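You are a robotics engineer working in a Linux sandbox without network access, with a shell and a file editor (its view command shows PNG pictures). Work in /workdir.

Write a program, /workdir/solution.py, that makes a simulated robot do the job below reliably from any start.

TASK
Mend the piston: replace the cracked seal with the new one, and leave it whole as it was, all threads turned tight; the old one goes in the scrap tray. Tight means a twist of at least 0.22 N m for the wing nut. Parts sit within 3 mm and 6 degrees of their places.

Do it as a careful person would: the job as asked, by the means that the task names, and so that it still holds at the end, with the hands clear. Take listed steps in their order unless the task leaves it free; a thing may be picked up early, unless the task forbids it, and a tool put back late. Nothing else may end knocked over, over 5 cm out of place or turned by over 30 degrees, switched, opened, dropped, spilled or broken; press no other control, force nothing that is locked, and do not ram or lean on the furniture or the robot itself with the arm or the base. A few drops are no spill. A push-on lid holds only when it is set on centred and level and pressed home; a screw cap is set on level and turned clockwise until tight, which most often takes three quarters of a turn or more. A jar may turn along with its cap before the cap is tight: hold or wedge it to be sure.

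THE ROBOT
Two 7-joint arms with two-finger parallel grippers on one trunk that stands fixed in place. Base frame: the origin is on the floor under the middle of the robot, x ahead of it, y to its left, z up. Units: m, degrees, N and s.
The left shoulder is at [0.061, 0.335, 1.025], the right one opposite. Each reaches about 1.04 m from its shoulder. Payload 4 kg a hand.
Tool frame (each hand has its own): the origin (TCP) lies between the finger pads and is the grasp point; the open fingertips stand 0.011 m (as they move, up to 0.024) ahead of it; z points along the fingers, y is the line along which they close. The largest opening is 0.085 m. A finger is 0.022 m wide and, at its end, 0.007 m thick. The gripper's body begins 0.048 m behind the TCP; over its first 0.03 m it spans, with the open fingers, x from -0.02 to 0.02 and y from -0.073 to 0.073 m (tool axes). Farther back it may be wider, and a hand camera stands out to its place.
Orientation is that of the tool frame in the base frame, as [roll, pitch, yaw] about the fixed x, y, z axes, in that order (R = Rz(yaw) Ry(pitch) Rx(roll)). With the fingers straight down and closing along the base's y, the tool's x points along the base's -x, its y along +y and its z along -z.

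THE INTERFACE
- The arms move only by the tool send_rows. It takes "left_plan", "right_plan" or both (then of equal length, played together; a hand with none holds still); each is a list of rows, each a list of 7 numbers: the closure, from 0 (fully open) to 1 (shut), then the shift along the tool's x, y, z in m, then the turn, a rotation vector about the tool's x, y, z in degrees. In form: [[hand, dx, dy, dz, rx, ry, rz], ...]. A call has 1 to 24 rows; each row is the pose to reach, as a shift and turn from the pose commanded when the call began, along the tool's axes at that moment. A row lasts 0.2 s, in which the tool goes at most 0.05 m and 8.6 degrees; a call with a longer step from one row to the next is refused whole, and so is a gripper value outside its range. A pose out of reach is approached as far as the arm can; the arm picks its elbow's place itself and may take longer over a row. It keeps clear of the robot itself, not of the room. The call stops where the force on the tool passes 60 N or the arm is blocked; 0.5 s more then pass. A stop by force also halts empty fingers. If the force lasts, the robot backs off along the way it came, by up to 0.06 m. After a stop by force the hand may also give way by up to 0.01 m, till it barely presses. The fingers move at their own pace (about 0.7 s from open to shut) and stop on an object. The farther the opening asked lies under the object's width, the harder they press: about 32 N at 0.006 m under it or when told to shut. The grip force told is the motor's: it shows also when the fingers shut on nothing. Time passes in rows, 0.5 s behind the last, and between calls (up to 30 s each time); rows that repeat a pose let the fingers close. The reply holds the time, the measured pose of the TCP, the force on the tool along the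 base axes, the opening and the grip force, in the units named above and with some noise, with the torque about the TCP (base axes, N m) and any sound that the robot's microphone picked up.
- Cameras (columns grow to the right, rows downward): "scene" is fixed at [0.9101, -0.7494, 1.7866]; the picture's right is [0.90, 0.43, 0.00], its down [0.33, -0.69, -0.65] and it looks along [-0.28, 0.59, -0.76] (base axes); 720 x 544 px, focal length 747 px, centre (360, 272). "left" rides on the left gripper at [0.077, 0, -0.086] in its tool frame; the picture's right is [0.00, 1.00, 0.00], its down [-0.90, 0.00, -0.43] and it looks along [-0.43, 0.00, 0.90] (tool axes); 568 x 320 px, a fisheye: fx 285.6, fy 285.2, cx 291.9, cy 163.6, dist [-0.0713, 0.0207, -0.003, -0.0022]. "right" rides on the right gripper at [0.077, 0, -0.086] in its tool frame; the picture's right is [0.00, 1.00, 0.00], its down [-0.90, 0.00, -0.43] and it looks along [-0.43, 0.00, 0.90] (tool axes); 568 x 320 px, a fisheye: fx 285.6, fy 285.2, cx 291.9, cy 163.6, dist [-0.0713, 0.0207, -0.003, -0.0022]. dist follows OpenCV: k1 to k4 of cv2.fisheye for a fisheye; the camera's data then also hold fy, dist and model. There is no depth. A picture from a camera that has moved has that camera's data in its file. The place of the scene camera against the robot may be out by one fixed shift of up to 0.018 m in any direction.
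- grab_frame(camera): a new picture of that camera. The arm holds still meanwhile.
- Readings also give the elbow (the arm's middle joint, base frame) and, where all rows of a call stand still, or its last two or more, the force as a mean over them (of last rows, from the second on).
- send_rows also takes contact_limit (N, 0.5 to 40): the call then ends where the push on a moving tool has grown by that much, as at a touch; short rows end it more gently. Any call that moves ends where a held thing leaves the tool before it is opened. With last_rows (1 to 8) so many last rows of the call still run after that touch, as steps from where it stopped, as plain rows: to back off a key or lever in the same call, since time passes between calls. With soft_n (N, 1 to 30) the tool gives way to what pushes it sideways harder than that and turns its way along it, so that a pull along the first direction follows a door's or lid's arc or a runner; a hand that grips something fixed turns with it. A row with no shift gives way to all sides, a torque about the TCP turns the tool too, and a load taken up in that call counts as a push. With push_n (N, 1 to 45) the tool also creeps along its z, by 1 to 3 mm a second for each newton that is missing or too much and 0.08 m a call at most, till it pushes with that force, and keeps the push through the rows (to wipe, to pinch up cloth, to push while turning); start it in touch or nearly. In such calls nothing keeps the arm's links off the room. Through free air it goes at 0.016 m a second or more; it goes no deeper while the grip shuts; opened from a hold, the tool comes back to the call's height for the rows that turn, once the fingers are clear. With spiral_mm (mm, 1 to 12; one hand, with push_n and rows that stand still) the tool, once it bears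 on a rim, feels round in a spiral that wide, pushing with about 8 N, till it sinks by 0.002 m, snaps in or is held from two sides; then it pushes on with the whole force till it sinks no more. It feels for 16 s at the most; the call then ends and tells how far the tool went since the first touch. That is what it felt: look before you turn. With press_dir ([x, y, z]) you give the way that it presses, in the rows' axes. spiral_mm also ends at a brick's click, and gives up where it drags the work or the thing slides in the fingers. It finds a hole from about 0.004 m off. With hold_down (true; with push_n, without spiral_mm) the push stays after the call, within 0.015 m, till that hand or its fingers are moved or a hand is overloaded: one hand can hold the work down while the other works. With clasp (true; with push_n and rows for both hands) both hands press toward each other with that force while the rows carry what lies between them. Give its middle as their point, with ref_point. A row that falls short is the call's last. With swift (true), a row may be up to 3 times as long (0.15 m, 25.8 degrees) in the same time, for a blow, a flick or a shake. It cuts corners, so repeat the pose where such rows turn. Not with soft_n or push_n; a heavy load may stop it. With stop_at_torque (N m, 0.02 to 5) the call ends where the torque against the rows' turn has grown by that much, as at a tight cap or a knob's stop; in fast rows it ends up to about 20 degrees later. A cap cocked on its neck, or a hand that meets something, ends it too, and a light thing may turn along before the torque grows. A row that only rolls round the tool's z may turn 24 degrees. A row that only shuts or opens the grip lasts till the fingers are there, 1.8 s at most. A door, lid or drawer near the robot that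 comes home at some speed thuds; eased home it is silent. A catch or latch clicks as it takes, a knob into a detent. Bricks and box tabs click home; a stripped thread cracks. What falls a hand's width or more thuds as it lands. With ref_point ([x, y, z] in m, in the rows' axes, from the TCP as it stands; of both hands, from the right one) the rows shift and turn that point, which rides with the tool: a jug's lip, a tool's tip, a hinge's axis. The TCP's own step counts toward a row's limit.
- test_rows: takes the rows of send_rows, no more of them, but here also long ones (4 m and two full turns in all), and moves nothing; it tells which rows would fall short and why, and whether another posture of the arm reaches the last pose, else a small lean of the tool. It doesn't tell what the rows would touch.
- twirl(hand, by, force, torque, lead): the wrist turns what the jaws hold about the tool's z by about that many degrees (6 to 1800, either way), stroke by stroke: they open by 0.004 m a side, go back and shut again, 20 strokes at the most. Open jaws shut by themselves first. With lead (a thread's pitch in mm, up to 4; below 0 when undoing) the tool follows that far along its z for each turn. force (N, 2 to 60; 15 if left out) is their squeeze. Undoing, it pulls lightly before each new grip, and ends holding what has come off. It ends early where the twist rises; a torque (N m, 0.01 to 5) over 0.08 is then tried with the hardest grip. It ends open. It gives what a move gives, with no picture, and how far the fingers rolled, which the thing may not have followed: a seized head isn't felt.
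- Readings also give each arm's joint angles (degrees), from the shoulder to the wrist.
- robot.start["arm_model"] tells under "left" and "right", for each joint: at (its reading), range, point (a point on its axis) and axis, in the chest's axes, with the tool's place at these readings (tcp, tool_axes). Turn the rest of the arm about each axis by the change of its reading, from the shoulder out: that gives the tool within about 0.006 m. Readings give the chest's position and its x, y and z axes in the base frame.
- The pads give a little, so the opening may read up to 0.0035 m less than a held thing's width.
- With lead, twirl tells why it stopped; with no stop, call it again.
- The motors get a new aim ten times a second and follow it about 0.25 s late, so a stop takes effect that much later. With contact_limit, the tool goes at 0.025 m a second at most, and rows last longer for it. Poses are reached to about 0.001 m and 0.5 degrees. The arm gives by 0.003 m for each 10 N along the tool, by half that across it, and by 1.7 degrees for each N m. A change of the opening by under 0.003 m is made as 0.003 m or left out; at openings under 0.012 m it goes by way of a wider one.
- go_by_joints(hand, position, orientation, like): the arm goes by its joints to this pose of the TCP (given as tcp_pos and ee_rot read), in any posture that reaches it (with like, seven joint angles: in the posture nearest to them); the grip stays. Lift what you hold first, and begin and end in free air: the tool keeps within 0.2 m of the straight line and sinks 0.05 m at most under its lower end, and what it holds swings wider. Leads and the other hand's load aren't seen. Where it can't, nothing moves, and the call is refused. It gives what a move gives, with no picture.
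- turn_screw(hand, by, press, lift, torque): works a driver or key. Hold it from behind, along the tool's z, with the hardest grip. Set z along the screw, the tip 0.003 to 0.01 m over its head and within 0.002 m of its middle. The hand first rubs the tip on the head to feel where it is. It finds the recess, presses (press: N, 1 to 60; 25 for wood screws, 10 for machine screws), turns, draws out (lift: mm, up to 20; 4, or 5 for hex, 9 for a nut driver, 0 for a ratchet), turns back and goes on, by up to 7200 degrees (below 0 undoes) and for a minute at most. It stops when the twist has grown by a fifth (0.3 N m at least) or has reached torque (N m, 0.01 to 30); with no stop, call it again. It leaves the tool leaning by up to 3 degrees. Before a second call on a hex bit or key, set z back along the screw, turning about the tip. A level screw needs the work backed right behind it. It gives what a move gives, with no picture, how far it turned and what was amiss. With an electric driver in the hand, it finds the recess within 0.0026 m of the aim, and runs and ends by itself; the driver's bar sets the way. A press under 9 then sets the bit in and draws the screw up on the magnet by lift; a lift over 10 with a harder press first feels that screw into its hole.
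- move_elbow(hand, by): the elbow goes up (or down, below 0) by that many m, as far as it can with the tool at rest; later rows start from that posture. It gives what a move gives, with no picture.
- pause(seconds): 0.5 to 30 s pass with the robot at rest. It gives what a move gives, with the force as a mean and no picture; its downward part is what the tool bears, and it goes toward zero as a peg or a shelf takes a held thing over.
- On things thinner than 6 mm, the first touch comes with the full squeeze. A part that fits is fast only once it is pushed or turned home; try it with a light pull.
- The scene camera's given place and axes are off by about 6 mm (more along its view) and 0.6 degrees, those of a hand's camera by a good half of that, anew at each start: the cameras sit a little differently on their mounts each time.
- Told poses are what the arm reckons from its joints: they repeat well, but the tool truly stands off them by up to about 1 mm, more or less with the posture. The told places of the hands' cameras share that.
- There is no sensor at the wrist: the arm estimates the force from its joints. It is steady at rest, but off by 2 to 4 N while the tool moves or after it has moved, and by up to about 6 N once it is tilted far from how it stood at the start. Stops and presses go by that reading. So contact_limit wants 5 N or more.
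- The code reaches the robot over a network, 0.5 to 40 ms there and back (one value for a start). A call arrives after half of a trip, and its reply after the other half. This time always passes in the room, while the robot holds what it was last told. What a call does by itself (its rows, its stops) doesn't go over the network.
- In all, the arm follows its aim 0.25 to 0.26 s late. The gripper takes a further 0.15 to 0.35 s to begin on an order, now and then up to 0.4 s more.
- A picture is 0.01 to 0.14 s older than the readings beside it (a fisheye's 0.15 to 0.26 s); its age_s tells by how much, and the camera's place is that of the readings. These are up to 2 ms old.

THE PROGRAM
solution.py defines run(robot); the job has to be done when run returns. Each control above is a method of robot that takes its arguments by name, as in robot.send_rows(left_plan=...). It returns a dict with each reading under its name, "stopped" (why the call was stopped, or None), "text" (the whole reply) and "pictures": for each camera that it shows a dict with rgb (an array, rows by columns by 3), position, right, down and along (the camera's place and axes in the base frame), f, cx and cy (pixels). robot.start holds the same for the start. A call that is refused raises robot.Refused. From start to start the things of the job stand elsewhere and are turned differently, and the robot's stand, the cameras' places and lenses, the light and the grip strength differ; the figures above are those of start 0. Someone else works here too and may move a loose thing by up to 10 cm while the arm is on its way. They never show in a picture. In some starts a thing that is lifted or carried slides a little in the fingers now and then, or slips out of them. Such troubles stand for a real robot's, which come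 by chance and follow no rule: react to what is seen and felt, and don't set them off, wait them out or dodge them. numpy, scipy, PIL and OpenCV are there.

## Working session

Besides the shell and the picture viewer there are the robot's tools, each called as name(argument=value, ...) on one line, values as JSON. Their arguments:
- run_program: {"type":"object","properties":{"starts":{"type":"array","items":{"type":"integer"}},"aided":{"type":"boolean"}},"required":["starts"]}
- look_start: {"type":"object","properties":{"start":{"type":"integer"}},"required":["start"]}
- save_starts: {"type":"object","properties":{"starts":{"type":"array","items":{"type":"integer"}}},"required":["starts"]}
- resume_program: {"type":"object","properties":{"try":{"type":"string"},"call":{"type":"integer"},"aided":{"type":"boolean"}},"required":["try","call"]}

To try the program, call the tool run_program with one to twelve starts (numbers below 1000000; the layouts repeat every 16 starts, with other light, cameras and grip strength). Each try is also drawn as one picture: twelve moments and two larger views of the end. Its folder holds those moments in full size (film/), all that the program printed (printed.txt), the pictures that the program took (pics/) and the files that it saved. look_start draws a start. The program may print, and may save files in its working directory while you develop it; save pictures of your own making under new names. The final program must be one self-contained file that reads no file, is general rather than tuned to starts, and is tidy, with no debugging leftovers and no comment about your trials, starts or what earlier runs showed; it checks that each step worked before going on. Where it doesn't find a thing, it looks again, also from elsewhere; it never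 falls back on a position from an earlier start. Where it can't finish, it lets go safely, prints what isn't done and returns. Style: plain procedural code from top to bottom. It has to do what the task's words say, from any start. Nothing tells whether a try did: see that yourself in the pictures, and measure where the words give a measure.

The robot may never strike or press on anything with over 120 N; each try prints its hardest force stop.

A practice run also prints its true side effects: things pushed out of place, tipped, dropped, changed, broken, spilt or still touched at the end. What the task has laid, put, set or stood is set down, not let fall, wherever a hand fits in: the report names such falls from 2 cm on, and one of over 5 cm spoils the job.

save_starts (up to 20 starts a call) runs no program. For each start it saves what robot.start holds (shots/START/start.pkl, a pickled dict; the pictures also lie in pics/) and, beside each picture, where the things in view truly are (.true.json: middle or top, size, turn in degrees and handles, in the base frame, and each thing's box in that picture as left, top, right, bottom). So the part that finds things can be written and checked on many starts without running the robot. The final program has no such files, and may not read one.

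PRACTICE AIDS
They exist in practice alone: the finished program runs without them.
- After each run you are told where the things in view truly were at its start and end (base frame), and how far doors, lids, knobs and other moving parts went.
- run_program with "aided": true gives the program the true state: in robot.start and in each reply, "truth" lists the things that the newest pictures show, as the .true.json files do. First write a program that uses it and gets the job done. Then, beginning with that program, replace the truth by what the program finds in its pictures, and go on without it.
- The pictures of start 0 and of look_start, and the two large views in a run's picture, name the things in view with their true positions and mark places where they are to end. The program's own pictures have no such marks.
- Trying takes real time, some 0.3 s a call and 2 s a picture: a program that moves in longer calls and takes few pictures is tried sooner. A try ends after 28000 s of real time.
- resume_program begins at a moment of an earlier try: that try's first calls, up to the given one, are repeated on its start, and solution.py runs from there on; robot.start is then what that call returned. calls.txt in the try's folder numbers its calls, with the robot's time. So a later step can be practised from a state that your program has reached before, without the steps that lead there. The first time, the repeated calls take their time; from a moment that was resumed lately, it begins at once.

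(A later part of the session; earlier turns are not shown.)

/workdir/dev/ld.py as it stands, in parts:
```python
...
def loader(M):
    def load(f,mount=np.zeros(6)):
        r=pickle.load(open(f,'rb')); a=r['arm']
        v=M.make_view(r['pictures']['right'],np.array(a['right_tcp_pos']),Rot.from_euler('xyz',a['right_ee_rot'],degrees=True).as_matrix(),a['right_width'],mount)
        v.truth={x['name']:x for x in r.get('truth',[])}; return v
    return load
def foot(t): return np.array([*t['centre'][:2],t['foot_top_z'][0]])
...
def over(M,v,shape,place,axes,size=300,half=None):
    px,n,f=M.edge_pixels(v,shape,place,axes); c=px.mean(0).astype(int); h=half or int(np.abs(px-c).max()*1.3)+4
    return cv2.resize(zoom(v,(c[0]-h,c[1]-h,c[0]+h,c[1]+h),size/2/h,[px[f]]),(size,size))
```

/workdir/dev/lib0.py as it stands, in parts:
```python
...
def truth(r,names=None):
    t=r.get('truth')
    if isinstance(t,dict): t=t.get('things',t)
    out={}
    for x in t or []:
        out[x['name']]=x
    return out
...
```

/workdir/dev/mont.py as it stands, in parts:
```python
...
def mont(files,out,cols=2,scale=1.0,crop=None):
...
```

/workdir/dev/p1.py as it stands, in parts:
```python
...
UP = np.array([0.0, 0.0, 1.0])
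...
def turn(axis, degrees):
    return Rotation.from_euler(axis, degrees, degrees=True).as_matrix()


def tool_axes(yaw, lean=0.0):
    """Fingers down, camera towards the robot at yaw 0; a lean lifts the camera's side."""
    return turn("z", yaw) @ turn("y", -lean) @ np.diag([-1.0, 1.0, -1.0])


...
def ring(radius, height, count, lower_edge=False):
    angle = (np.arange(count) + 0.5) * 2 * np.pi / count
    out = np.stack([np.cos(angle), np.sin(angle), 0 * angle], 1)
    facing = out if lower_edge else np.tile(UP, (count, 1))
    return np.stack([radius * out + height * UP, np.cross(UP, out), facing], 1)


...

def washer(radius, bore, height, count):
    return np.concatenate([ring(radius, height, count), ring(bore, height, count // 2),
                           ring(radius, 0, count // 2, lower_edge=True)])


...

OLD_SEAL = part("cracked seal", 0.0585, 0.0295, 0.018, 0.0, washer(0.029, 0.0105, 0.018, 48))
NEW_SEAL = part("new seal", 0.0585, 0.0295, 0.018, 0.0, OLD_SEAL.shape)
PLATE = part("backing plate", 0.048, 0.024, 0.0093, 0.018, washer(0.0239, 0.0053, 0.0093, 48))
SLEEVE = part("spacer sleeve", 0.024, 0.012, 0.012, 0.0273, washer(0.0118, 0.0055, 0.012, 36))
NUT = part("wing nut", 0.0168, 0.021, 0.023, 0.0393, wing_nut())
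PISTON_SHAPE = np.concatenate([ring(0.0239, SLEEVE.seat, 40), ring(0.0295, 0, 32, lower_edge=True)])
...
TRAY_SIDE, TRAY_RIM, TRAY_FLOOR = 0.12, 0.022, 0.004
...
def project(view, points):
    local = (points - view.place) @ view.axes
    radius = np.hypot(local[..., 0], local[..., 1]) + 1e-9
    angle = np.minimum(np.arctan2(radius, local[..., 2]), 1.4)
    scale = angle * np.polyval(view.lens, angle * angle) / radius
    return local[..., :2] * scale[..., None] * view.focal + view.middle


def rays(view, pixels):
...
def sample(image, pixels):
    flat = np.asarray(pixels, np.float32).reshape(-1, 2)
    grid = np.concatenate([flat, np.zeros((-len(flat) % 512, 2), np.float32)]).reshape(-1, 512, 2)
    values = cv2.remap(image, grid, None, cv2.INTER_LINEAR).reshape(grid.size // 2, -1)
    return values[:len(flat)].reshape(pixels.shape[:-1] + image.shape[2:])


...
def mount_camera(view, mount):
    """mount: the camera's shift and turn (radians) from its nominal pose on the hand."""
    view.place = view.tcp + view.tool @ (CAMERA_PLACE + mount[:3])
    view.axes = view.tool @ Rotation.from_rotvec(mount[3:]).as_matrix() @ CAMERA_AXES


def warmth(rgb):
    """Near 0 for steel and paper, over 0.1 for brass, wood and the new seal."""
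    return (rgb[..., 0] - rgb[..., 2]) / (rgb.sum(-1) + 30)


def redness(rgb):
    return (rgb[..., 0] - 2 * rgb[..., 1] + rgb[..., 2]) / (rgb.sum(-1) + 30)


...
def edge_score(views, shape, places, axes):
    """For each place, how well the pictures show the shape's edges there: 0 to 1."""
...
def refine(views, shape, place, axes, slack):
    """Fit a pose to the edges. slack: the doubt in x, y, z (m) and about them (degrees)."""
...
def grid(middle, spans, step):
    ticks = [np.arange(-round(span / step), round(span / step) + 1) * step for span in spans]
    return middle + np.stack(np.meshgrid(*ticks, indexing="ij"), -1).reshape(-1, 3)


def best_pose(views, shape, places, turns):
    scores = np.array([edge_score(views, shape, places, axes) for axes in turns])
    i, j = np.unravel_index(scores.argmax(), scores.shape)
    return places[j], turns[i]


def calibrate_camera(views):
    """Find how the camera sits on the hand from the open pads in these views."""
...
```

```bash
cd /workdir; cat dev/lib0.py; cat dev/ld.py; cat dev/mont.py; nproc; free -g
```

```text
import numpy as np, pickle, json
from scipy.spatial.transform import Rotation as Rot
H='right'
S={}
import time
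T0=time.time()
def upd(r):
    S['n']=S.get('n',0)+1
    if S['n']>400 or time.time()-T0>900: raise RuntimeError('cap')
    S['r']=r
    S['p']=np.array(r[H+'_tcp_pos']); S['R']=Rot.from_euler('xyz',r[H+'_ee_rot'],degrees=True).as_matrix()
    return r
def down(yaw,tilt=0):
    # yaw 0: camera toward the robot
    return Rot.from_euler('z',yaw,degrees=True).as_matrix()@Rot.from_euler('y',-tilt,degrees=True).as_matrix()@np.diag([-1.,1,-1])
def brief(r,tag=''):
    print(tag,'t',r['clock'],'p',r[H+'_tcp_pos'],'rot',r[H+'_ee_rot'],'F',r[H+'_contact_force'],'M',r[H+'_moment'],'w',r[H+'_width'],'g',r[H+'_finger_force'],'j7',r[H+'_joint angles'][6],'stop',r['stopped'],'pics',list(r.get('pictures',{})))
def extra(r):
    for l in r['text'].split('\n'):
        if not l.startswith(('left_','right_','chest','clock')): print('   >',l)
def truth(r,names=None):
    t=r.get('truth')
    if isinstance(t,dict): t=t.get('things',t)
    out={}
    for x in t or []:
        out[x['name']]=x
    return out
def move(robot,p,R=None,g=None,step=0.04,astep=8,hold=0,**kw):
    if R is None: R=S['R']
    if g is not None: S['g']=g
    g=S.get('g',0)
    for _ in range(4):
        d=S['R'].T@(np.array(p)-S['p']); rv=Rot.from_matrix(S['R'].T@R).as_rotvec(degrees=True)
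        n=int(max(1,np.ceil(np.linalg.norm(d)/step),np.ceil(np.linalg.norm(rv)/astep)))
        m=min(n,24-hold)
        rows=[[g,*(d*(i+1)/n),*(rv*(i+1)/n)] for i in range(m)]
        rows+= [rows[-1]]*hold
        r=upd(robot.send_rows(**{H+'_plan':[[float(v) for v in x] for x in rows]},**kw))
        if m==n or r['stopped']: return r
    raise RuntimeError('no arrival '+r['text'])
def rel(robot,rows,**kw):
    S['g']=rows[-1][0]
    return upd(robot.send_rows(**{H+'_plan':[[float(v) for v in x] for x in rows]},**kw))
def snap(robot,name,cam=H):
    r=robot.grab_frame(camera=cam)
    r['arm']={k:v for k,v in S['r'].items() if k!='pictures'}
    pickle.dump(r,open(name+'.pkl','wb'))
    return r
def cl(w): return 1-w/0.0853
def tr(r,*names):
    T=truth(r)
    for n in names:
        if n in T: x=T[n]; print('     ',n,x['centre'],'yaw',x['yaw'],'tilt',x['tilt'],x['foot_top_z'])
def b(r,tag=''):
    print(tag,r['clock'],r[H+'_tcp_pos'],'yaw',round((r[H+'_ee_rot'][2]-180+330)%360-330,1),'F',r[H+'_contact_force'],'M',r[H+'_moment'],'w',r[H+'_width'],'g',r[H+'_finger_force'],'STOP' if r['stopped'] else '')
    for l in r['text'].split('\n'):
        if not l.startswith(('left','right','chest','clock','stopped')): print('   >',l)
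def grip(robot,g): return rel(robot,[[g,0,0,0,0,0,0]])
def roll(robot,deg,dz=0,step=20,**kw):
    n=int(np.ceil(abs(deg)/step))
    return rel(robot,[[S['g'],0,0,dz*(i+1)/n,0,0,deg*(i+1)/n] for i in range(n)],**kw)
U=np.array([np.cos(np.radians(-43)),np.sin(np.radians(-43))]); V=np.array([-U[1],U[0]])
def tip(w): return 0.011+np.sqrt(0.0571**2-(0.0375-(0.0853-w)/2)**2)-0.043
import pickle, numpy as np, cv2
from scipy.spatial.transform import Rotation as Rot
def loader(M):
    def load(f,mount=np.zeros(6)):
        r=pickle.load(open(f,'rb')); a=r['arm']
        v=M.make_view(r['pictures']['right'],np.array(a['right_tcp_pos']),Rot.from_euler('xyz',a['right_ee_rot'],degrees=True).as_matrix(),a['right_width'],mount)
        v.truth={x['name']:x for x in r.get('truth',[])}; return v
    return load
def foot(t): return np.array([*t['centre'][:2],t['foot_top_z'][0]])
def zoom(v,box,s,pts=(),gamma=1):
    x0,y0,x1,y1=box; big=cv2.copyMakeBorder(v.rgb.astype(np.uint8),200,200,200,200,cv2.BORDER_CONSTANT)
    im=cv2.resize(big[y0+200:y1+200,x0+200:x1+200],None,fx=s,fy=s,interpolation=cv2.INTER_CUBIC)
    if gamma!=1: im=(255*(im/255.)**gamma).astype(np.uint8)
    cols=[(255,0,0),(0,255,0),(0,128,255),(255,0,255),(0,255,255)]
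    for k,p in enumerate(pts):
        for u in np.reshape(p,(-1,2)):
            cv2.circle(im,(int(round(((u[0]-x0+.5)*s-.5)*16)),int(round(((u[1]-y0+.5)*s-.5)*16))),14,cols[k%5],-1,cv2.LINE_AA,4)
    return im
def over(M,v,shape,place,axes,size=300,half=None):
    px,n,f=M.edge_pixels(v,shape,place,axes); c=px.mean(0).astype(int); h=half or int(np.abs(px-c).max()*1.3)+4
    return cv2.resize(zoom(v,(c[0]-h,c[1]-h,c[0]+h,c[1]+h),size/2/h,[px[f]]),(size,size))
import sys
from PIL import Image
def mont(files,out,cols=2,scale=1.0,crop=None):
    ims=[Image.open(f).convert('RGB') if isinstance(f,str) else Image.fromarray(f) for f in files]
    if crop: ims=[i.crop(crop) for i in ims]
    ims=[i.resize((int(i.width*scale),int(i.height*scale)),Image.LANCZOS) for i in ims]
    w=max(i.width for i in ims);h=max(i.height for i in ims)
    rows=(len(ims)+cols-1)//cols
    m=Image.new('RGB',(w*cols,h*rows))
    for k,i in enumerate(ims): m.paste(i,((k%cols)*w,(k//cols)*h))
    m.save(out)
if __name__=='__main__':
    mont(sys.argv[4:],sys.argv[1],int(sys.argv[2]),float(sys.argv[3]))
2
               total        used        free      shared  buff/cache   available
Mem:               3           0           3           0           0           3
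Swap:              0           0           0
```

View /workdir/start0/pics/000_scene.png

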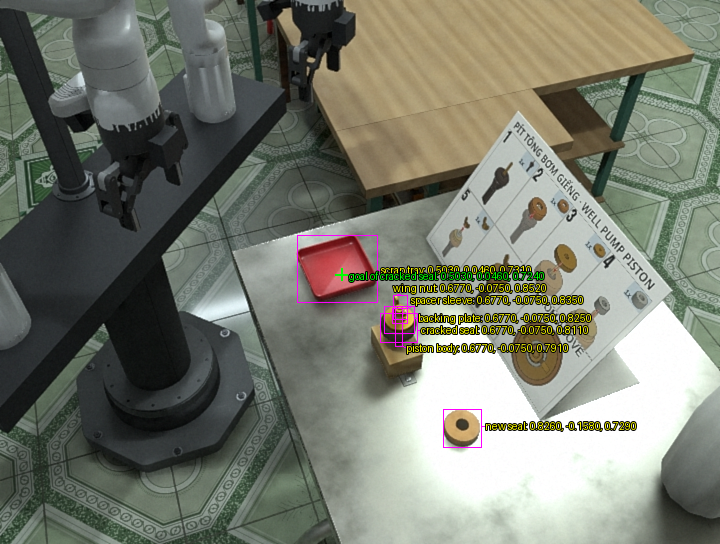

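```bash
cd /workdir/dev; ls ../runs ../runs/013_start21 ../shots ../shots/0 ../shots/0/pics; cat > ../w/t.py <<'E'
import sys; sys.path.insert(0,'/workdir/dev')
import pickle, numpy as np
from mont import mont
ims=[]
for s in (21,30,24,25):
    for k in (0,2,4):
        ims.append(pickle.load(open(f'/workdir/runs/013_start{s}/s{k}.pkl','rb'))['pictures']['right']['rgb'])
mont(ims,'/workdir/w/a.png',3,0.9)
r=pickle.load(open(f'/workdir/runs/013_start21/s0.pkl','rb'))
for t in r['truth']: print(t)
E
python3 ../w/t.py; cat ../solution.py | tail -40
```

```text
../runs:
002_start0
003_start0
004_start0
005_start0
006_start0
007_start0
008_start0
009_start0
010_start0
011_start0
012_start17
012_start18
012_start19
012_start20
012_start21
012_start23
012_start27
012_start30
013_start21
013_start24
013_start25
013_start30

../runs/013_start21:
calls.txt
film
film.png
p0.pkl
p1.pkl
p10.pkl
p2.pkl
p3.pkl
p4.pkl
p5.pkl
p6.pkl
p7.pkl
p8.pkl
p9.pkl
pics
printed.txt
s0.pkl
s1.pkl
s2.pkl
s3.pkl
s4.pkl
solution.py

../shots:
0
1
10
11
12
13
14
15
2
3
4
5
6
7
8
9

../shots/0:
pics
start.pkl

../shots/0/pics:
000_left.json
000_left.png
000_left.true.json
000_right.json
000_right.png
000_right.true.json
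000_scene.json
000_scene.png
000_scene.true.json
{'name': 'new seal', 'centre': [0.886, -0.248, 0.729], 'size': [0.059, 0.059, 0.018], 'yaw': -75.0, 'tilt': 0, 'foot_top_z': [0.72, 0.738]}
{'name': 'backing plate', 'centre': [0.712, -0.11, 0.825], 'size': [0.048, 0.048, 0.009], 'yaw': -43.0, 'tilt': 0, 'foot_top_z': [0.82, 0.829]}
{'name': 'spacer sleeve', 'centre': [0.712, -0.11, 0.835], 'size': [0.024, 0.024, 0.012], 'yaw': -43.0, 'tilt': 0, 'foot_top_z': [0.829, 0.841]}
{'name': 'wing nut', 'centre': [0.712, -0.11, 0.852], 'size': [0.042, 0.018, 0.023], 'yaw': -43.0, 'tilt': 0, 'foot_top_z': [0.841, 0.864]}
{'name': 'cracked seal', 'centre': [0.712, -0.11, 0.811], 'size': [0.059, 0.059, 0.018], 'yaw': -43.0, 'tilt': 0, 'foot_top_z': [0.802, 0.82]}
{'name': 'scrap', 'top': [0.538, 0.011, 0.724], 'size': [0.114, 0.114], 'yaw': -43.0}
{'name': 'piston body', 'centre': [0.712, -0.11, 0.791], 'size': [0.049, 0.049, 0.13], 'yaw': -43.0, 'tilt': 0, 'foot_top_z': [0.726, 0.856]}
{'name': 'scrap tray', 'centre': [0.538, 0.011, 0.731], 'size': [0.12, 0.12, 0.022], 'yaw': -43.0, 'tilt': 0, 'foot_top_z': [0.72, 0.742]}
def snap(robot,name,cam=H):
    r=robot.grab_frame(camera=cam)
    r['arm']={k:v for k,v in S['r'].items() if k!='pictures'}
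    pickle.dump(r,open(name+'.pkl','wb'))
    return r
def cl(w): return 1-w/0.0853
def tr(r,*names):
    T=truth(r)
    for n in names:
        if n in T: x=T[n]; print('     ',n,x['centre'],'yaw',x['yaw'],'tilt',x['tilt'],x['foot_top_z'])
def b(r,tag=''):
    print(tag,r['clock'],r[H+'_tcp_pos'],'yaw',round((r[H+'_ee_rot'][2]-180+330)%360-330,1),'F',r[H+'_contact_force'],'M',r[H+'_moment'],'w',r[H+'_width'],'g',r[H+'_finger_force'],'STOP' if r['stopped'] else '')
    for l in r['text'].split('\n'):
        if not l.startswith(('left','right','chest','clock','stopped')): print('   >',l)
def grip(robot,g): return rel(robot,[[g,0,0,0,0,0,0]])
def roll(robot,deg,dz=0,step=20,**kw):
    n=int(np.ceil(abs(deg)/step))
    return rel(robot,[[S['g'],0,0,dz*(i+1)/n,0,0,deg*(i+1)/n] for i in range(n)],**kw)
U=np.array([np.cos(np.radians(-43)),np.sin(np.radians(-43))]); V=np.array([-U[1],U[0]])
def tip(w): return 0.011+np.sqrt(0.0571**2-(0.0375-(0.0853-w)/2)**2)-0.043
def run(robot):
    r=upd(robot.start); S['g']=0
    T=truth(r); c=np.array(T['wing nut']['centre'])
    for hand,p,o,like in (('left',[0.36,0.42,1.10],[180,0,-150],[-28,1,-11,96,0,83,165]),('right',[0.53,-0.28,1.06],[180,0,180],[-26,26,-51,80,20,83,156])):
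        try:
            r=upd(robot.go_by_joints(hand=hand,position=p,orientation=o,like=like)); print(r['clock'],r[hand+'_tcp_pos'],r[hand+'_joint angles'],r['stopped'])
        except robot.Refused as e: print('refused',e)
    def look(p,R,name,g=None):
        r=move(robot,p,R,g=g,hold=4); snap(robot,name)
    for k,y in enumerate((-0.28,-0.21,-0.14,-0.07,0.0)):
        look([0.53,y,1.06],down(0,10),f's{k}')
    r=move(robot,[c[0],c[1],0.94],down(0)); a=[r[H+'_tcp_pos']]
    for k in range(2): r=upd(robot.pause(seconds=0.5)); a.append(r[H+'_tcp_pos'])
    print(a)
    snap(robot,'p0')
    k=1
    for yaw,z,w in ((0,.895,.0853),(-90,.895,.06),(-90,.95,.04),(-180,.95,.0853),(-180,.895,.025),(-270,.895,.0853),(-270,.95,.0),(-135,.92,0.0853)):
        look([c[0],c[1],z],down(yaw),f'p{k}',cl(w)); k+=1
    look([c[0]+0.02,c[1],0.90],down(0,20),'p9',0)
    look([c[0]-0.03,c[1],0.91],down(-180,-20),'p10',0)
```

View /workdir/w/a.png

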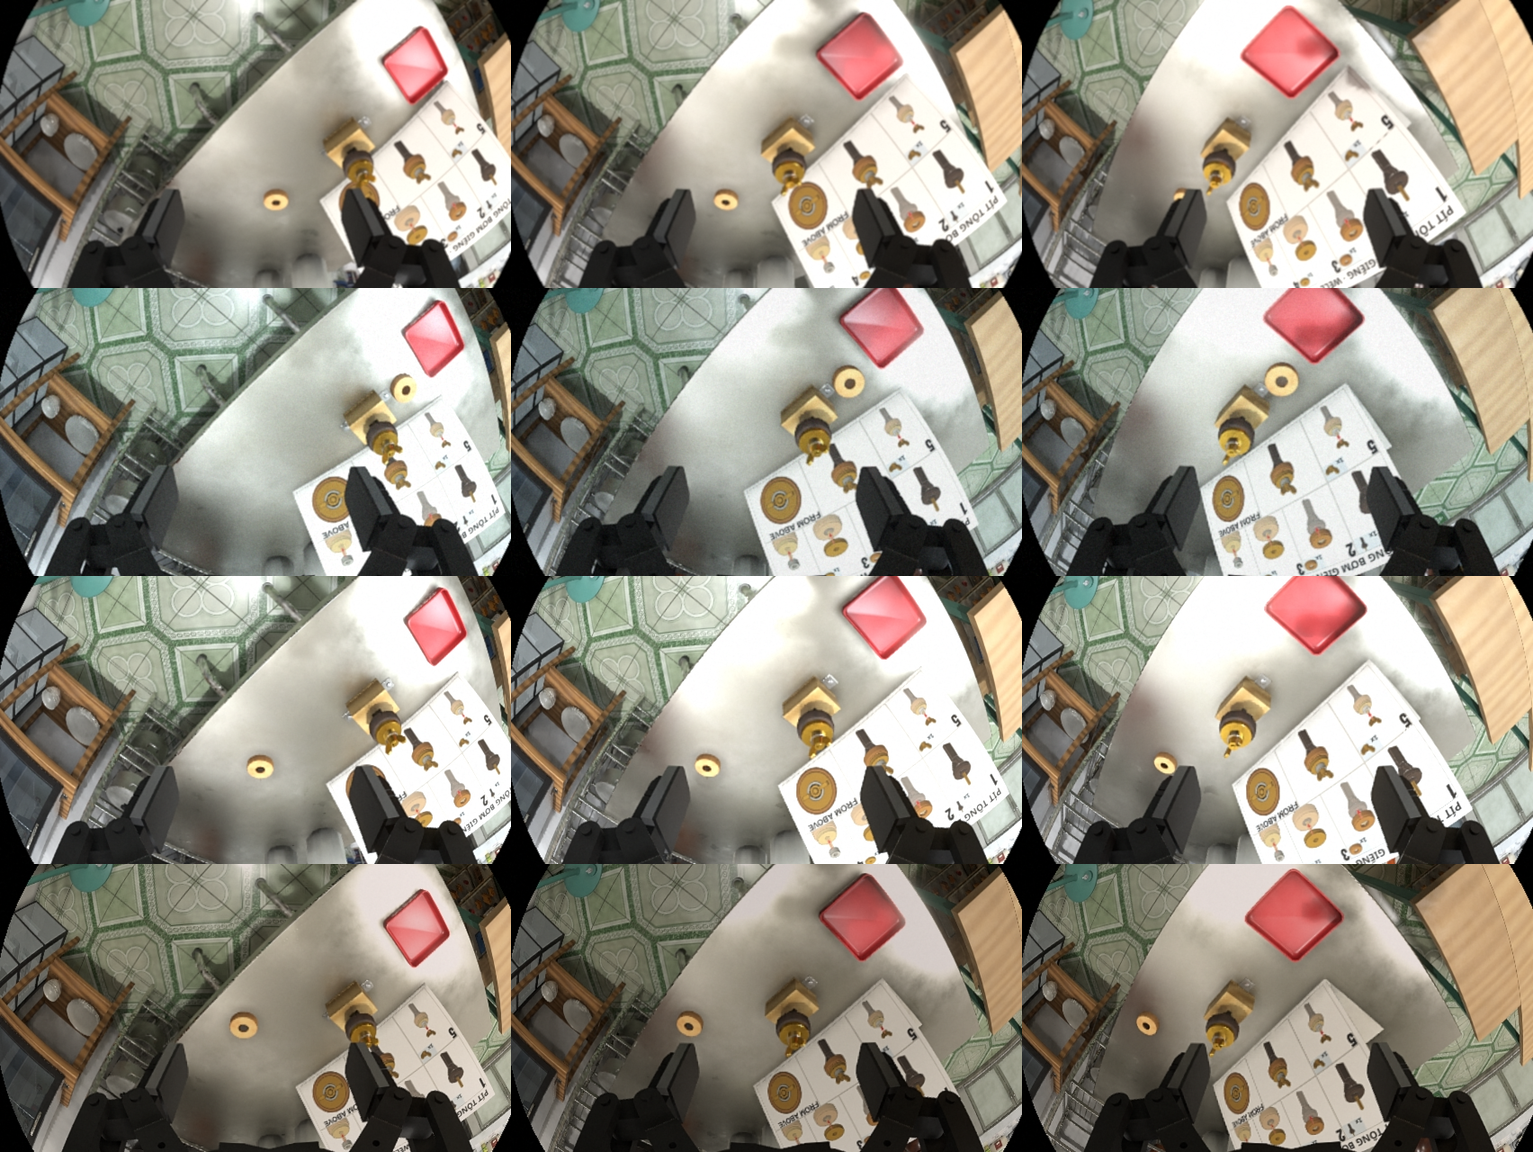

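```bash
cd /workdir/dev; cat > ../w/t.py <<'E'
import sys; sys.path.insert(0,'/workdir/dev')
import pickle, numpy as np, json
import p1 as M
from ld import *
from mont import mont
load=loader(M)
m0=pickle.load(open('/workdir/w/m0.pkl','rb')); print(m0)
import glob
fs=['007_start0/seal_on','007_start0/seal_grip','008_start0/old_held']+[f[14:-4] for f in sorted(glob.glob('/workdir/runs/010_start0/*.pkl'))]+[f[14:-4] for f in sorted(glob.glob('/workdir/runs/009_start0/*.pkl'))]
print(fs)
ims=[pickle.load(open('/workdir/runs/'+f+'.pkl','rb'))['pictures']['right']['rgb'] for f in fs]
mont(ims,'/workdir/w/a.png',3,0.9)
for s in range(16):
    T={t['name']:t for t in json.load(open(f'/workdir/shots/{s}/pics/000_scene.true.json'))['things']} if isinstance(json.load(open(f'/workdir/shots/{s}/pics/000_scene.true.json')),dict) else {t['name']:t for t in json.load(open(f'/workdir/shots/{s}/pics/000_scene.true.json'))}
    print(s,[ (k,T[k]['centre'][:2],T[k]['yaw']) for k in ('new seal','wing nut','scrap tray') if k in T])
E
python3 ../w/t.py
```

```text
[-3.40761245e-03 -1.75501559e-04  7.70038990e-03 -4.67285014e-03
 -8.16808106e-05 -1.52886524e-03]
['007_start0/seal_on', '007_start0/seal_grip', '008_start0/old_held', '010_start0/held_nut', '010_start0/held_plate', '010_start0/held_seal', '010_start0/held_sleeve', '010_start0/pre_nut', '010_start0/pre_plate', '010_start0/pre_seal', '010_start0/pre_sleeve', '009_start0/bare0', '009_start0/bare1', '009_start0/bare2', '009_start0/sc']Traceback (most recent call last):
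  File "/workdir/dev/../w/t.py", line 11, in <module>
    ims=[pickle.load(open('/workdir/runs/'+f+'.pkl','rb'))['pictures']['right']['rgb'] for f in fs]
         ~~~~~~~~~~~~~~~~~~~~~~~~~~~~~~~~~~~~~~~~~~~~~~~~~~~~~~~~~~~~~^^^^^^^^^
KeyError: 'right'
```

View /workdir/w/a.png

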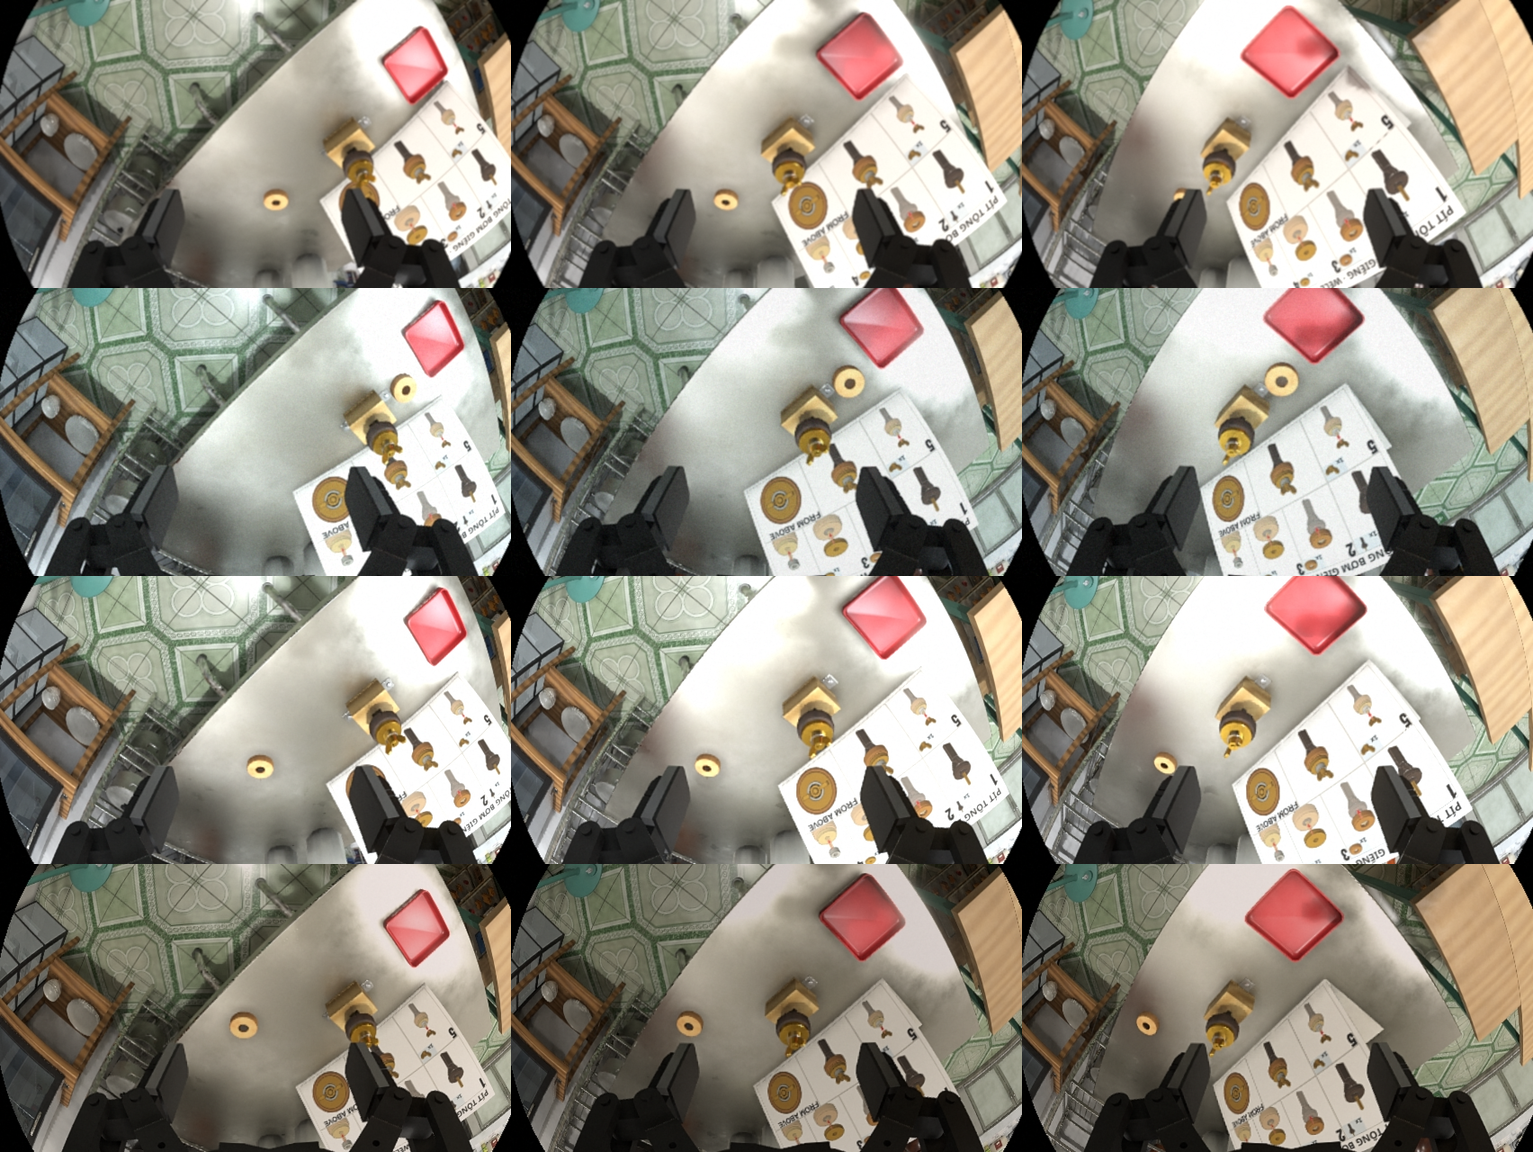

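```bash
cd /workdir/dev; sed -i "s/^print(fs)/fs=fs[:-3]/" ../w/t.py; python3 ../w/t.py
```

```text
[-3.40761245e-03 -1.75501559e-04  7.70038990e-03 -4.67285014e-03
 -8.16808106e-05 -1.52886524e-03]
0 [('new seal', [0.826, -0.158], 62.0), ('wing nut', [0.677, -0.075], -43.0), ('scrap tray', [0.503, 0.046], -43.0)]
1 [('new seal', [0.89, -0.235], -134.0), ('wing nut', [0.677, -0.075], -43.0), ('scrap tray', [0.503, 0.047], -43.0)]
2 [('new seal', [0.599, -0.112], -37.0), ('wing nut', [0.712, -0.11], -43.0), ('scrap tray', [0.538, 0.011], -43.0)]
3 [('new seal', [0.575, -0.126], -156.0), ('wing nut', [0.677, -0.075], -43.0), ('scrap tray', [0.503, 0.047], -43.0)]
4 [('new seal', [0.706, -0.218], 72.0), ('wing nut', [0.677, -0.075], -43.0), ('scrap tray', [0.503, 0.047], -43.0)]
5 [('new seal', [0.886, -0.248], -75.0), ('wing nut', [0.712, -0.11], -43.0), ('scrap tray', [0.538, 0.011], -43.0)]
6 [('new seal', [0.624, -0.163], -145.0), ('wing nut', [0.677, -0.075], -43.0), ('scrap tray', [0.503, 0.046], -43.0)]
7 [('new seal', [0.74, -0.23], 65.0), ('wing nut', [0.677, -0.075], -43.0), ('scrap tray', [0.503, 0.047], -43.0)]
8 [('new seal', [0.842, -0.289], -153.0), ('wing nut', [0.677, -0.075], -43.0), ('scrap tray', [0.503, 0.047], -43.0)]
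9 [('new seal', [0.768, -0.324], 156.0), ('wing nut', [0.712, -0.111], -43.0), ('scrap tray', [0.538, 0.011], -43.0)]
10 [('new seal', [0.741, -0.189], -144.0), ('wing nut', [0.677, -0.075], -43.0), ('scrap tray', [0.503, 0.047], -43.0)]
11 [('new seal', [0.605, -0.129], -81.0), ('wing nut', [0.677, -0.075], -43.0), ('scrap tray', [0.503, 0.047], -43.0)]
12 [('new seal', [0.694, -0.273], 88.0), ('wing nut', [0.677, -0.075], -43.0), ('scrap tray', [0.503, 0.046], -43.0)]
13 [('new seal', [0.775, -0.186], 59.0), ('wing nut', [0.677, -0.075], -43.0), ('scrap tray', [0.503, 0.047], -43.0)]
14 [('new seal', [0.617, -0.004], 28.0), ('wing nut', [0.677, -0.075], -43.0), ('scrap tray', [0.503, 0.047], -43.0)]
15 [('new seal', [0.762, -0.251], -55.0), ('wing nut', [0.677, -0.075], -43.0), ('scrap tray', [0.503, 0.047], -43.0)]
```

View /workdir/w/a.png

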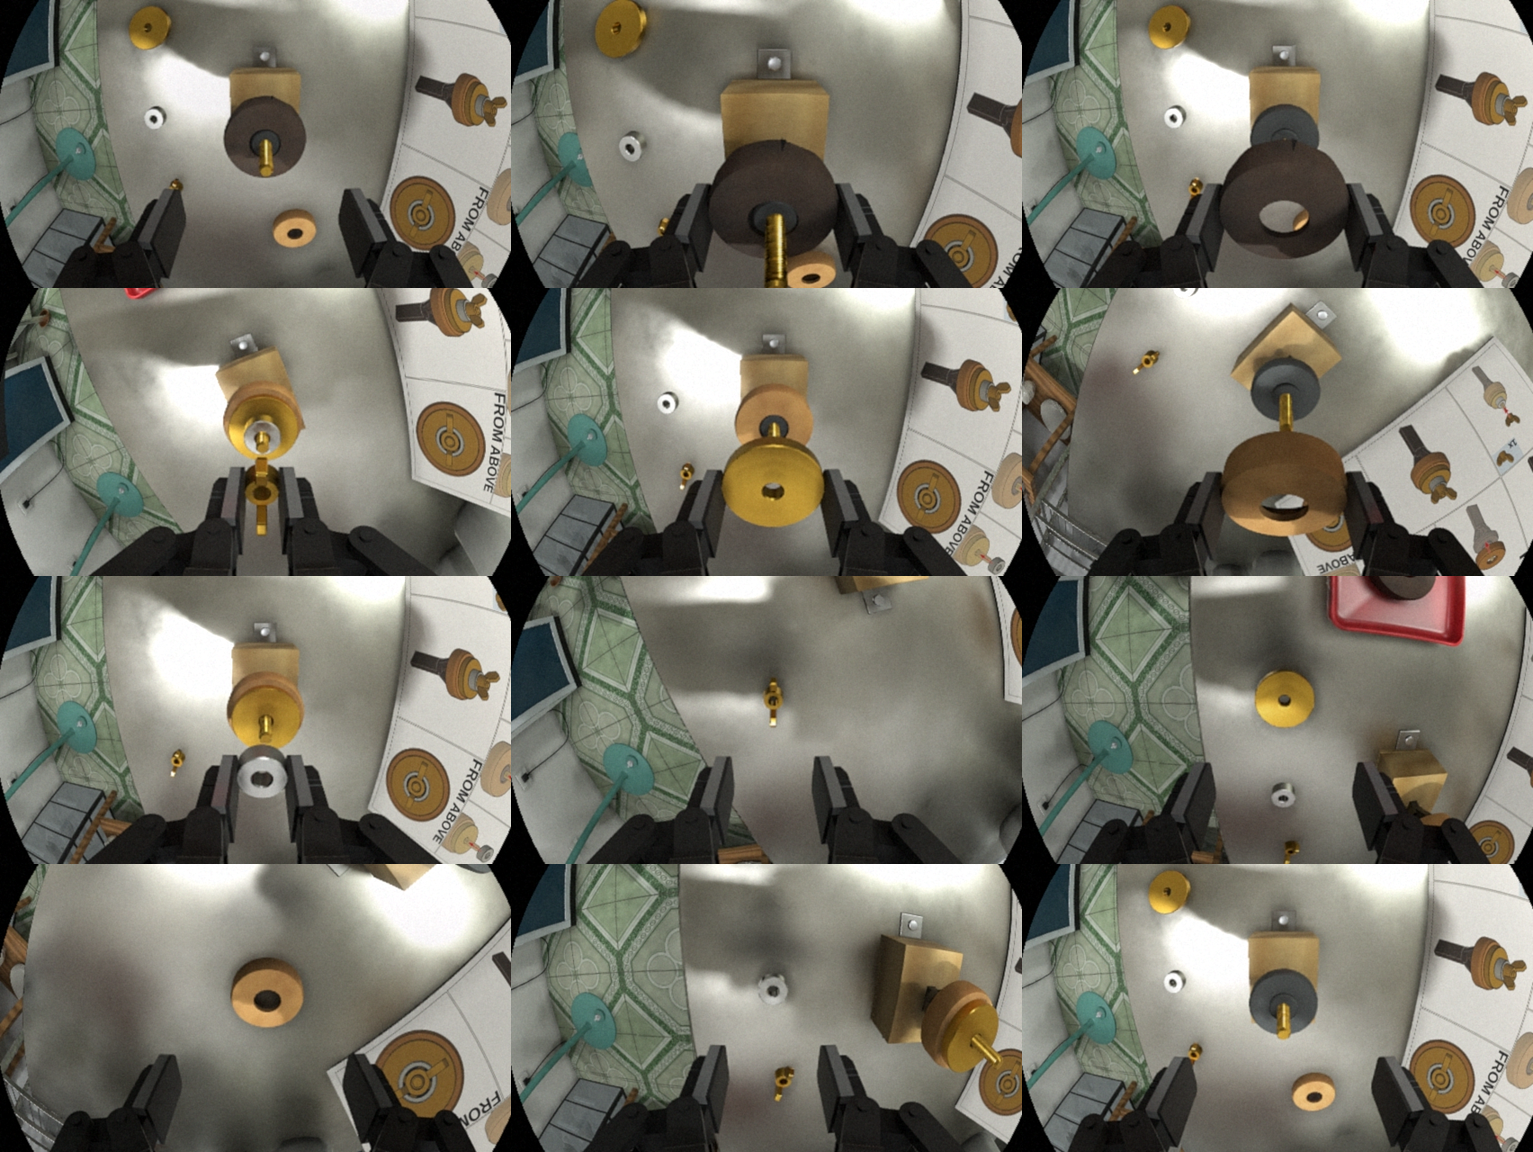

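```bash
cd /workdir/dev; cat > ../w/t.py <<'E'
import sys; sys.path.insert(0,'/workdir/dev')
import pickle, numpy as np, json
import p1 as M
from ld import *
from mont import mont
load=loader(M)
m0=pickle.load(open('/workdir/w/m0.pkl','rb'))
ims=[]
for f,n in (('007_start0/seal_grip','cracked seal'),('008_start0/old_held','cracked seal'),('010_start0/held_seal','new seal'),('010_start0/pre_seal','new seal'),('010_start0/held_nut','wing nut'),('007_start0/n_held','wing nut')):
    v=load('/workdir/runs/'+f+'.pkl',m0); t=v.truth[n]; print(f,t,v.tcp,v.opening)
    sh=np.concatenate([M.ring(0.028,0.018,60),M.ring(0.010,0.018,30),M.ring(0.0295,0,60,True)]) if 'seal' in n else M.NUT.shape
    ax=M.turn('z',t['yaw'])
    p,a=M.best_pose([v],sh,M.grid(foot(t),(.004,.004,.004),.0005),[ax])
    p,a=M.refine([v],sh,p,a,(.002,)*3+(3,3,3))
    print((p-foot(t))*1000,a[:,2],M.edge_score([v],sh,p[None],a))
    ims.append(over(M,v,sh,p,a,500))
mont(ims,'/workdir/w/a.png',3)
E
python3 ../w/t.py
```

```text
007_start0/seal_grip {'name': 'cracked seal', 'centre': [0.676, -0.076, 0.811], 'size': [0.059, 0.059, 0.018], 'yaw': -41.0, 'tilt': 0, 'foot_top_z': [0.802, 0.82]} [ 0.6771 -0.0757  0.8228] 0.0583
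[ 1.65979819 -0.18214538 -2.58926686] [-0.01339487  0.00119721  0.99990957] [0.34409796]
008_start0/old_held {'name': 'cracked seal', 'centre': [0.676, -0.076, 0.889], 'size': [0.059, 0.059, 0.018], 'yaw': -41.0, 'tilt': 0, 'foot_top_z': [0.88, 0.898]} [ 0.6772 -0.0753  0.9007] 0.0583
[ 1.77750086  0.07875113 -2.91226453] [-0.01158999  0.01355507  0.99984095] [0.52851962]
010_start0/held_seal {'name': 'new seal', 'centre': [0.68, -0.077, 0.896], 'size': [0.059, 0.059, 0.018], 'yaw': 61.0, 'tilt': 0, 'foot_top_z': [0.887, 0.905]} [ 0.6773 -0.0761  0.9102] 0.0583
[ 2.79900931  0.81866106 -2.14422034] [-6.42490813e-03  1.20207038e-04  9.99979353e-01] [0.46204461]
010_start0/pre_seal {'name': 'new seal', 'centre': [0.826, -0.158, 0.729], 'size': [0.059, 0.059, 0.018], 'yaw': 62.0, 'tilt': 0, 'foot_top_z': [0.72, 0.738]} [ 0.7988 -0.1584  0.8403] 0.0788
[ 4.54899863  4.32385228 -1.7881169 ] [-0.02667724 -0.00725837  0.99961775] [0.69284623]
010_start0/held_nut {'name': 'wing nut', 'centre': [0.677, -0.077, 0.896], 'size': [0.042, 0.018, 0.023], 'yaw': 116.0, 'tilt': 1, 'foot_top_z': [0.884, 0.907]} [ 0.6772 -0.076   0.9098] 0.0173
[ 0.2076101   0.89376387 -2.08496673] [-0.00675259  0.008914    0.99993747] [0.36110118]
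007_start0/n_held {'name': 'wing nut', 'centre': [0.678, -0.077, 0.89], 'size': [0.042, 0.018, 0.023], 'yaw': 116.0, 'tilt': 0, 'foot_top_z': [0.878, 0.901]} [ 0.6774 -0.0748  0.9105] 0.0149
[ 0.21854138  0.75496506 -1.79376918] [ 0.04509942 -0.00342998  0.99897662] [0.3093552]
```

View /workdir/w/a.png

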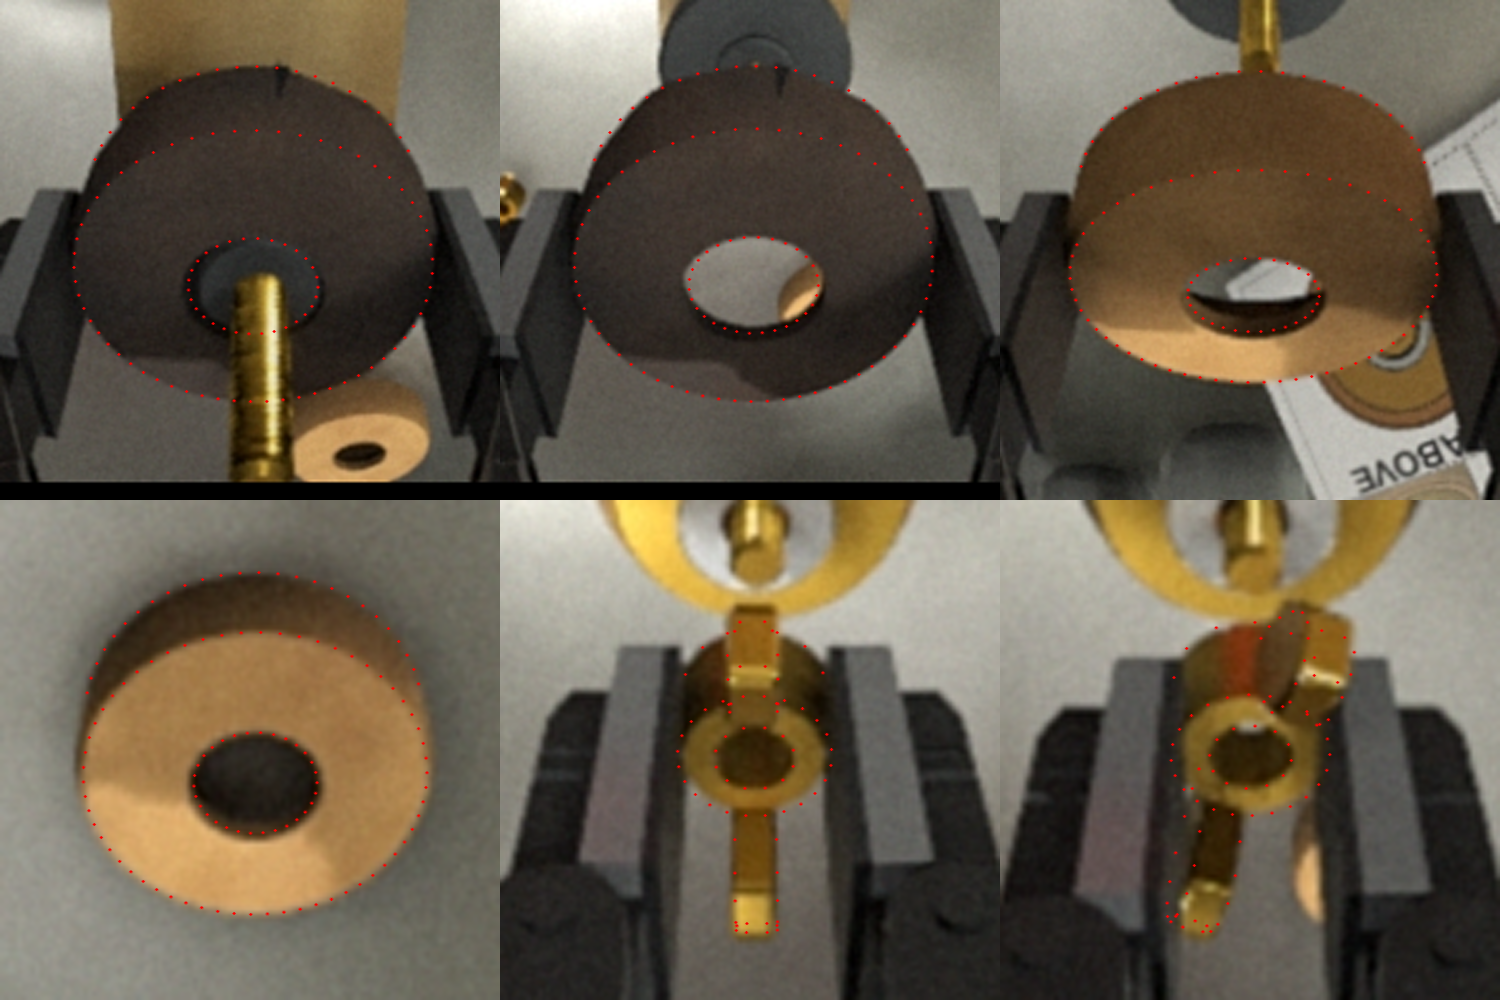

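```bash
cd /workdir/dev; python3 - <<'E'
s=open('p1.py').read()
s=s.replace('''a lean lifts the camera's side''','''a lean lowers the camera's side''')
s=s.replace('''def washer(radius, bore, height, count):
    return np.concatenate([ring(radius, height, count), ring(bore, height, count // 2),
                           ring(radius, 0, count // 2, lower_edge=True)])''','''def washer(radius, bore, height, count, flare=0.0):
    return np.concatenate([ring(radius, height, count), ring(bore, height, count // 2),
                           ring(radius + flare, 0, count // 2, lower_edge=True)])''')
s=s.replace("washer(0.029, 0.0105, 0.018, 48)","washer(0.0273, 0.0102, 0.018, 48, 0.002)")
s=s.replace("washer(0.0239, 0.0053, 0.0093, 48)","washer(0.0239, 0.0049, 0.0093, 48)").replace("washer(0.0118, 0.0055, 0.012, 36)","washer(0.0118, 0.005, 0.012, 36)")
open('p1.py','w').write(s)
E
cat > p2.py <<'E'


# ---------------------------------------------------------------- finding things

def on_level(view, pixels, height):
    directions = rays(view, pixels)
    return view.place + directions * ((height - view.place[2]) / np.minimum(directions[..., 2:], -0.01))


def share(views, points, mask_of):
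    """The mean of a mask over the views that show each point; 0 if too few do."""
    total = seen = 0
    for view in views:
        pixels = project(view, points)
        clear = sample(view.clear, pixels)
        total, seen = total + clear * sample(mask_of(view).astype(np.float32), pixels), seen + clear
    return total / np.maximum(seen, 0.5 * len(views))


def warm(view):
    return warmth(view.smooth) > 0.11


def dark(view):
    return view.smooth.mean(-1) < 0.5 * np.percentile(view.smooth.mean(-1), 75)


def find_piston(views):
    """The foot of the seal: a brass disc over a dark band, with the edges of both."""
    places = grid(np.array([0.7, -0.1, 0.8]), (0.3, 0.4, 0.15), 0.006)
    blob = share(views, places + SLEEVE.seat * UP,
                 lambda view: cv2.blur(warm(view).astype(np.float32), (25, 25)) > 0.3)
    places = places[blob > 0.7]
    if len(places) == 0:
        return None
    brass = share(views, places[:, None] + ring(0.018, SLEEVE.seat, 8)[:, 0], warm).mean(1)
    band = ring(0.028, 0.009, 12)[:, 0]
    band = band[band[:, :2] @ (views[len(views) // 2].place - places.mean(0))[:2] > 0]
    merit = brass + share(views, places[:, None] + band, dark).mean(1)
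    places = np.concatenate([grid(place, (0.002,) * 3, 0.002) for place in places[np.argsort(-merit)[:150]]])
    place, _ = best_pose(views, PISTON_SHAPE, places, [np.eye(3)])
    place, _ = refine(views, PISTON_SHAPE, place, np.eye(3), (0.003,) * 3 + (0,) * 3)
    print(merit.max(), len(places))
    return place, edge_score(views, PISTON_SHAPE, place[None], np.eye(3))[0]


def find_tray(views, table):
    """The middle and the yaw of the red tray, from the views that show it whole."""
    found = []
    for view in views:
        red = cv2.morphologyEx(np.uint8(redness(view.smooth) > 0.06), cv2.MORPH_CLOSE, np.ones((5, 5)))
        for outline in cv2.findContours(red, cv2.RETR_EXTERNAL, cv2.CHAIN_APPROX_NONE)[0]:
            rim = on_level(view, outline[:, 0].astype(float), table + TRAY_RIM)
            middle, sides, yaw = cv2.minAreaRect(np.float32(rim[:, :2]))
            if np.abs(np.subtract(sides, TRAY_SIDE)).max() < 0.02:
                found.append((np.abs(np.subtract(sides, TRAY_SIDE)).max(), *middle, yaw))
    print(np.round(found,3).tolist())
    if not found:
        return None
    _, x, y, yaw = min(found)
    return np.array([x, y, table]), yaw
E
cat > ../w/t.py <<'E'
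import sys; sys.path.insert(0,'/workdir/dev')
import pickle, numpy as np, json, time, types, glob
M=types.ModuleType('M'); exec(open('/workdir/dev/p1.py').read()+open('/workdir/dev/p2.py').read(),M.__dict__)
from ld import *
from mont import mont
load=loader(M)
ims=[]
for d in ['013_start21','013_start30','013_start24','013_start25']+[f'012_start{s}' for s in (17,18,19,20,23,27)]:
    V=[load(f'/workdir/runs/{d}/s{k}.pkl') for k in range(5)]
    t0=time.time(); m,sc=M.calibrate_camera(V)
    for v in V: M.mount_camera(v,m)
    V=[load(f'/workdir/runs/{d}/s{k}.pkl',m) for k in range(5)]
    T={}
    for v in V: T.update(v.truth)
    t1=time.time(); p,s=M.find_piston(V); t2=time.time()
    print(d,round(sc,2),'piston err',np.round((p-foot(T['cracked seal']))*1000,1),round(s,2),round(t1-t0,1),round(t2-t1,1))
    tr=M.find_tray(V,p[2]-M.STACK_HEIGHT); print('  tray',np.round((tr[0]-foot(T['scrap tray']))*1000,1),tr[1])
    v=V[2]; ims+= [v.rgb.astype(np.uint8), np.dstack([M.warm(v),M.redness(v.smooth)>0.06,M.dark(v)]).astype(np.uint8)*255]
mont(ims,'/workdir/w/a.png',4,0.68)
E
python3 ../w/t.py
```

```text
2.0 4050
013_start21 0.73 piston err [-251.7  365.4  -97.3] -0.02 1.4 1.9
[]Traceback (most recent call last):
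  File "/workdir/dev/../w/t.py", line 17, in <module>
    tr=M.find_tray(V,p[2]-M.STACK_HEIGHT); print('  tray',np.round((tr[0]-foot(T['scrap tray']))*1000,1),tr[1])
                                                                    ~~^^^
TypeError: 'NoneType' object is not subscriptable
```

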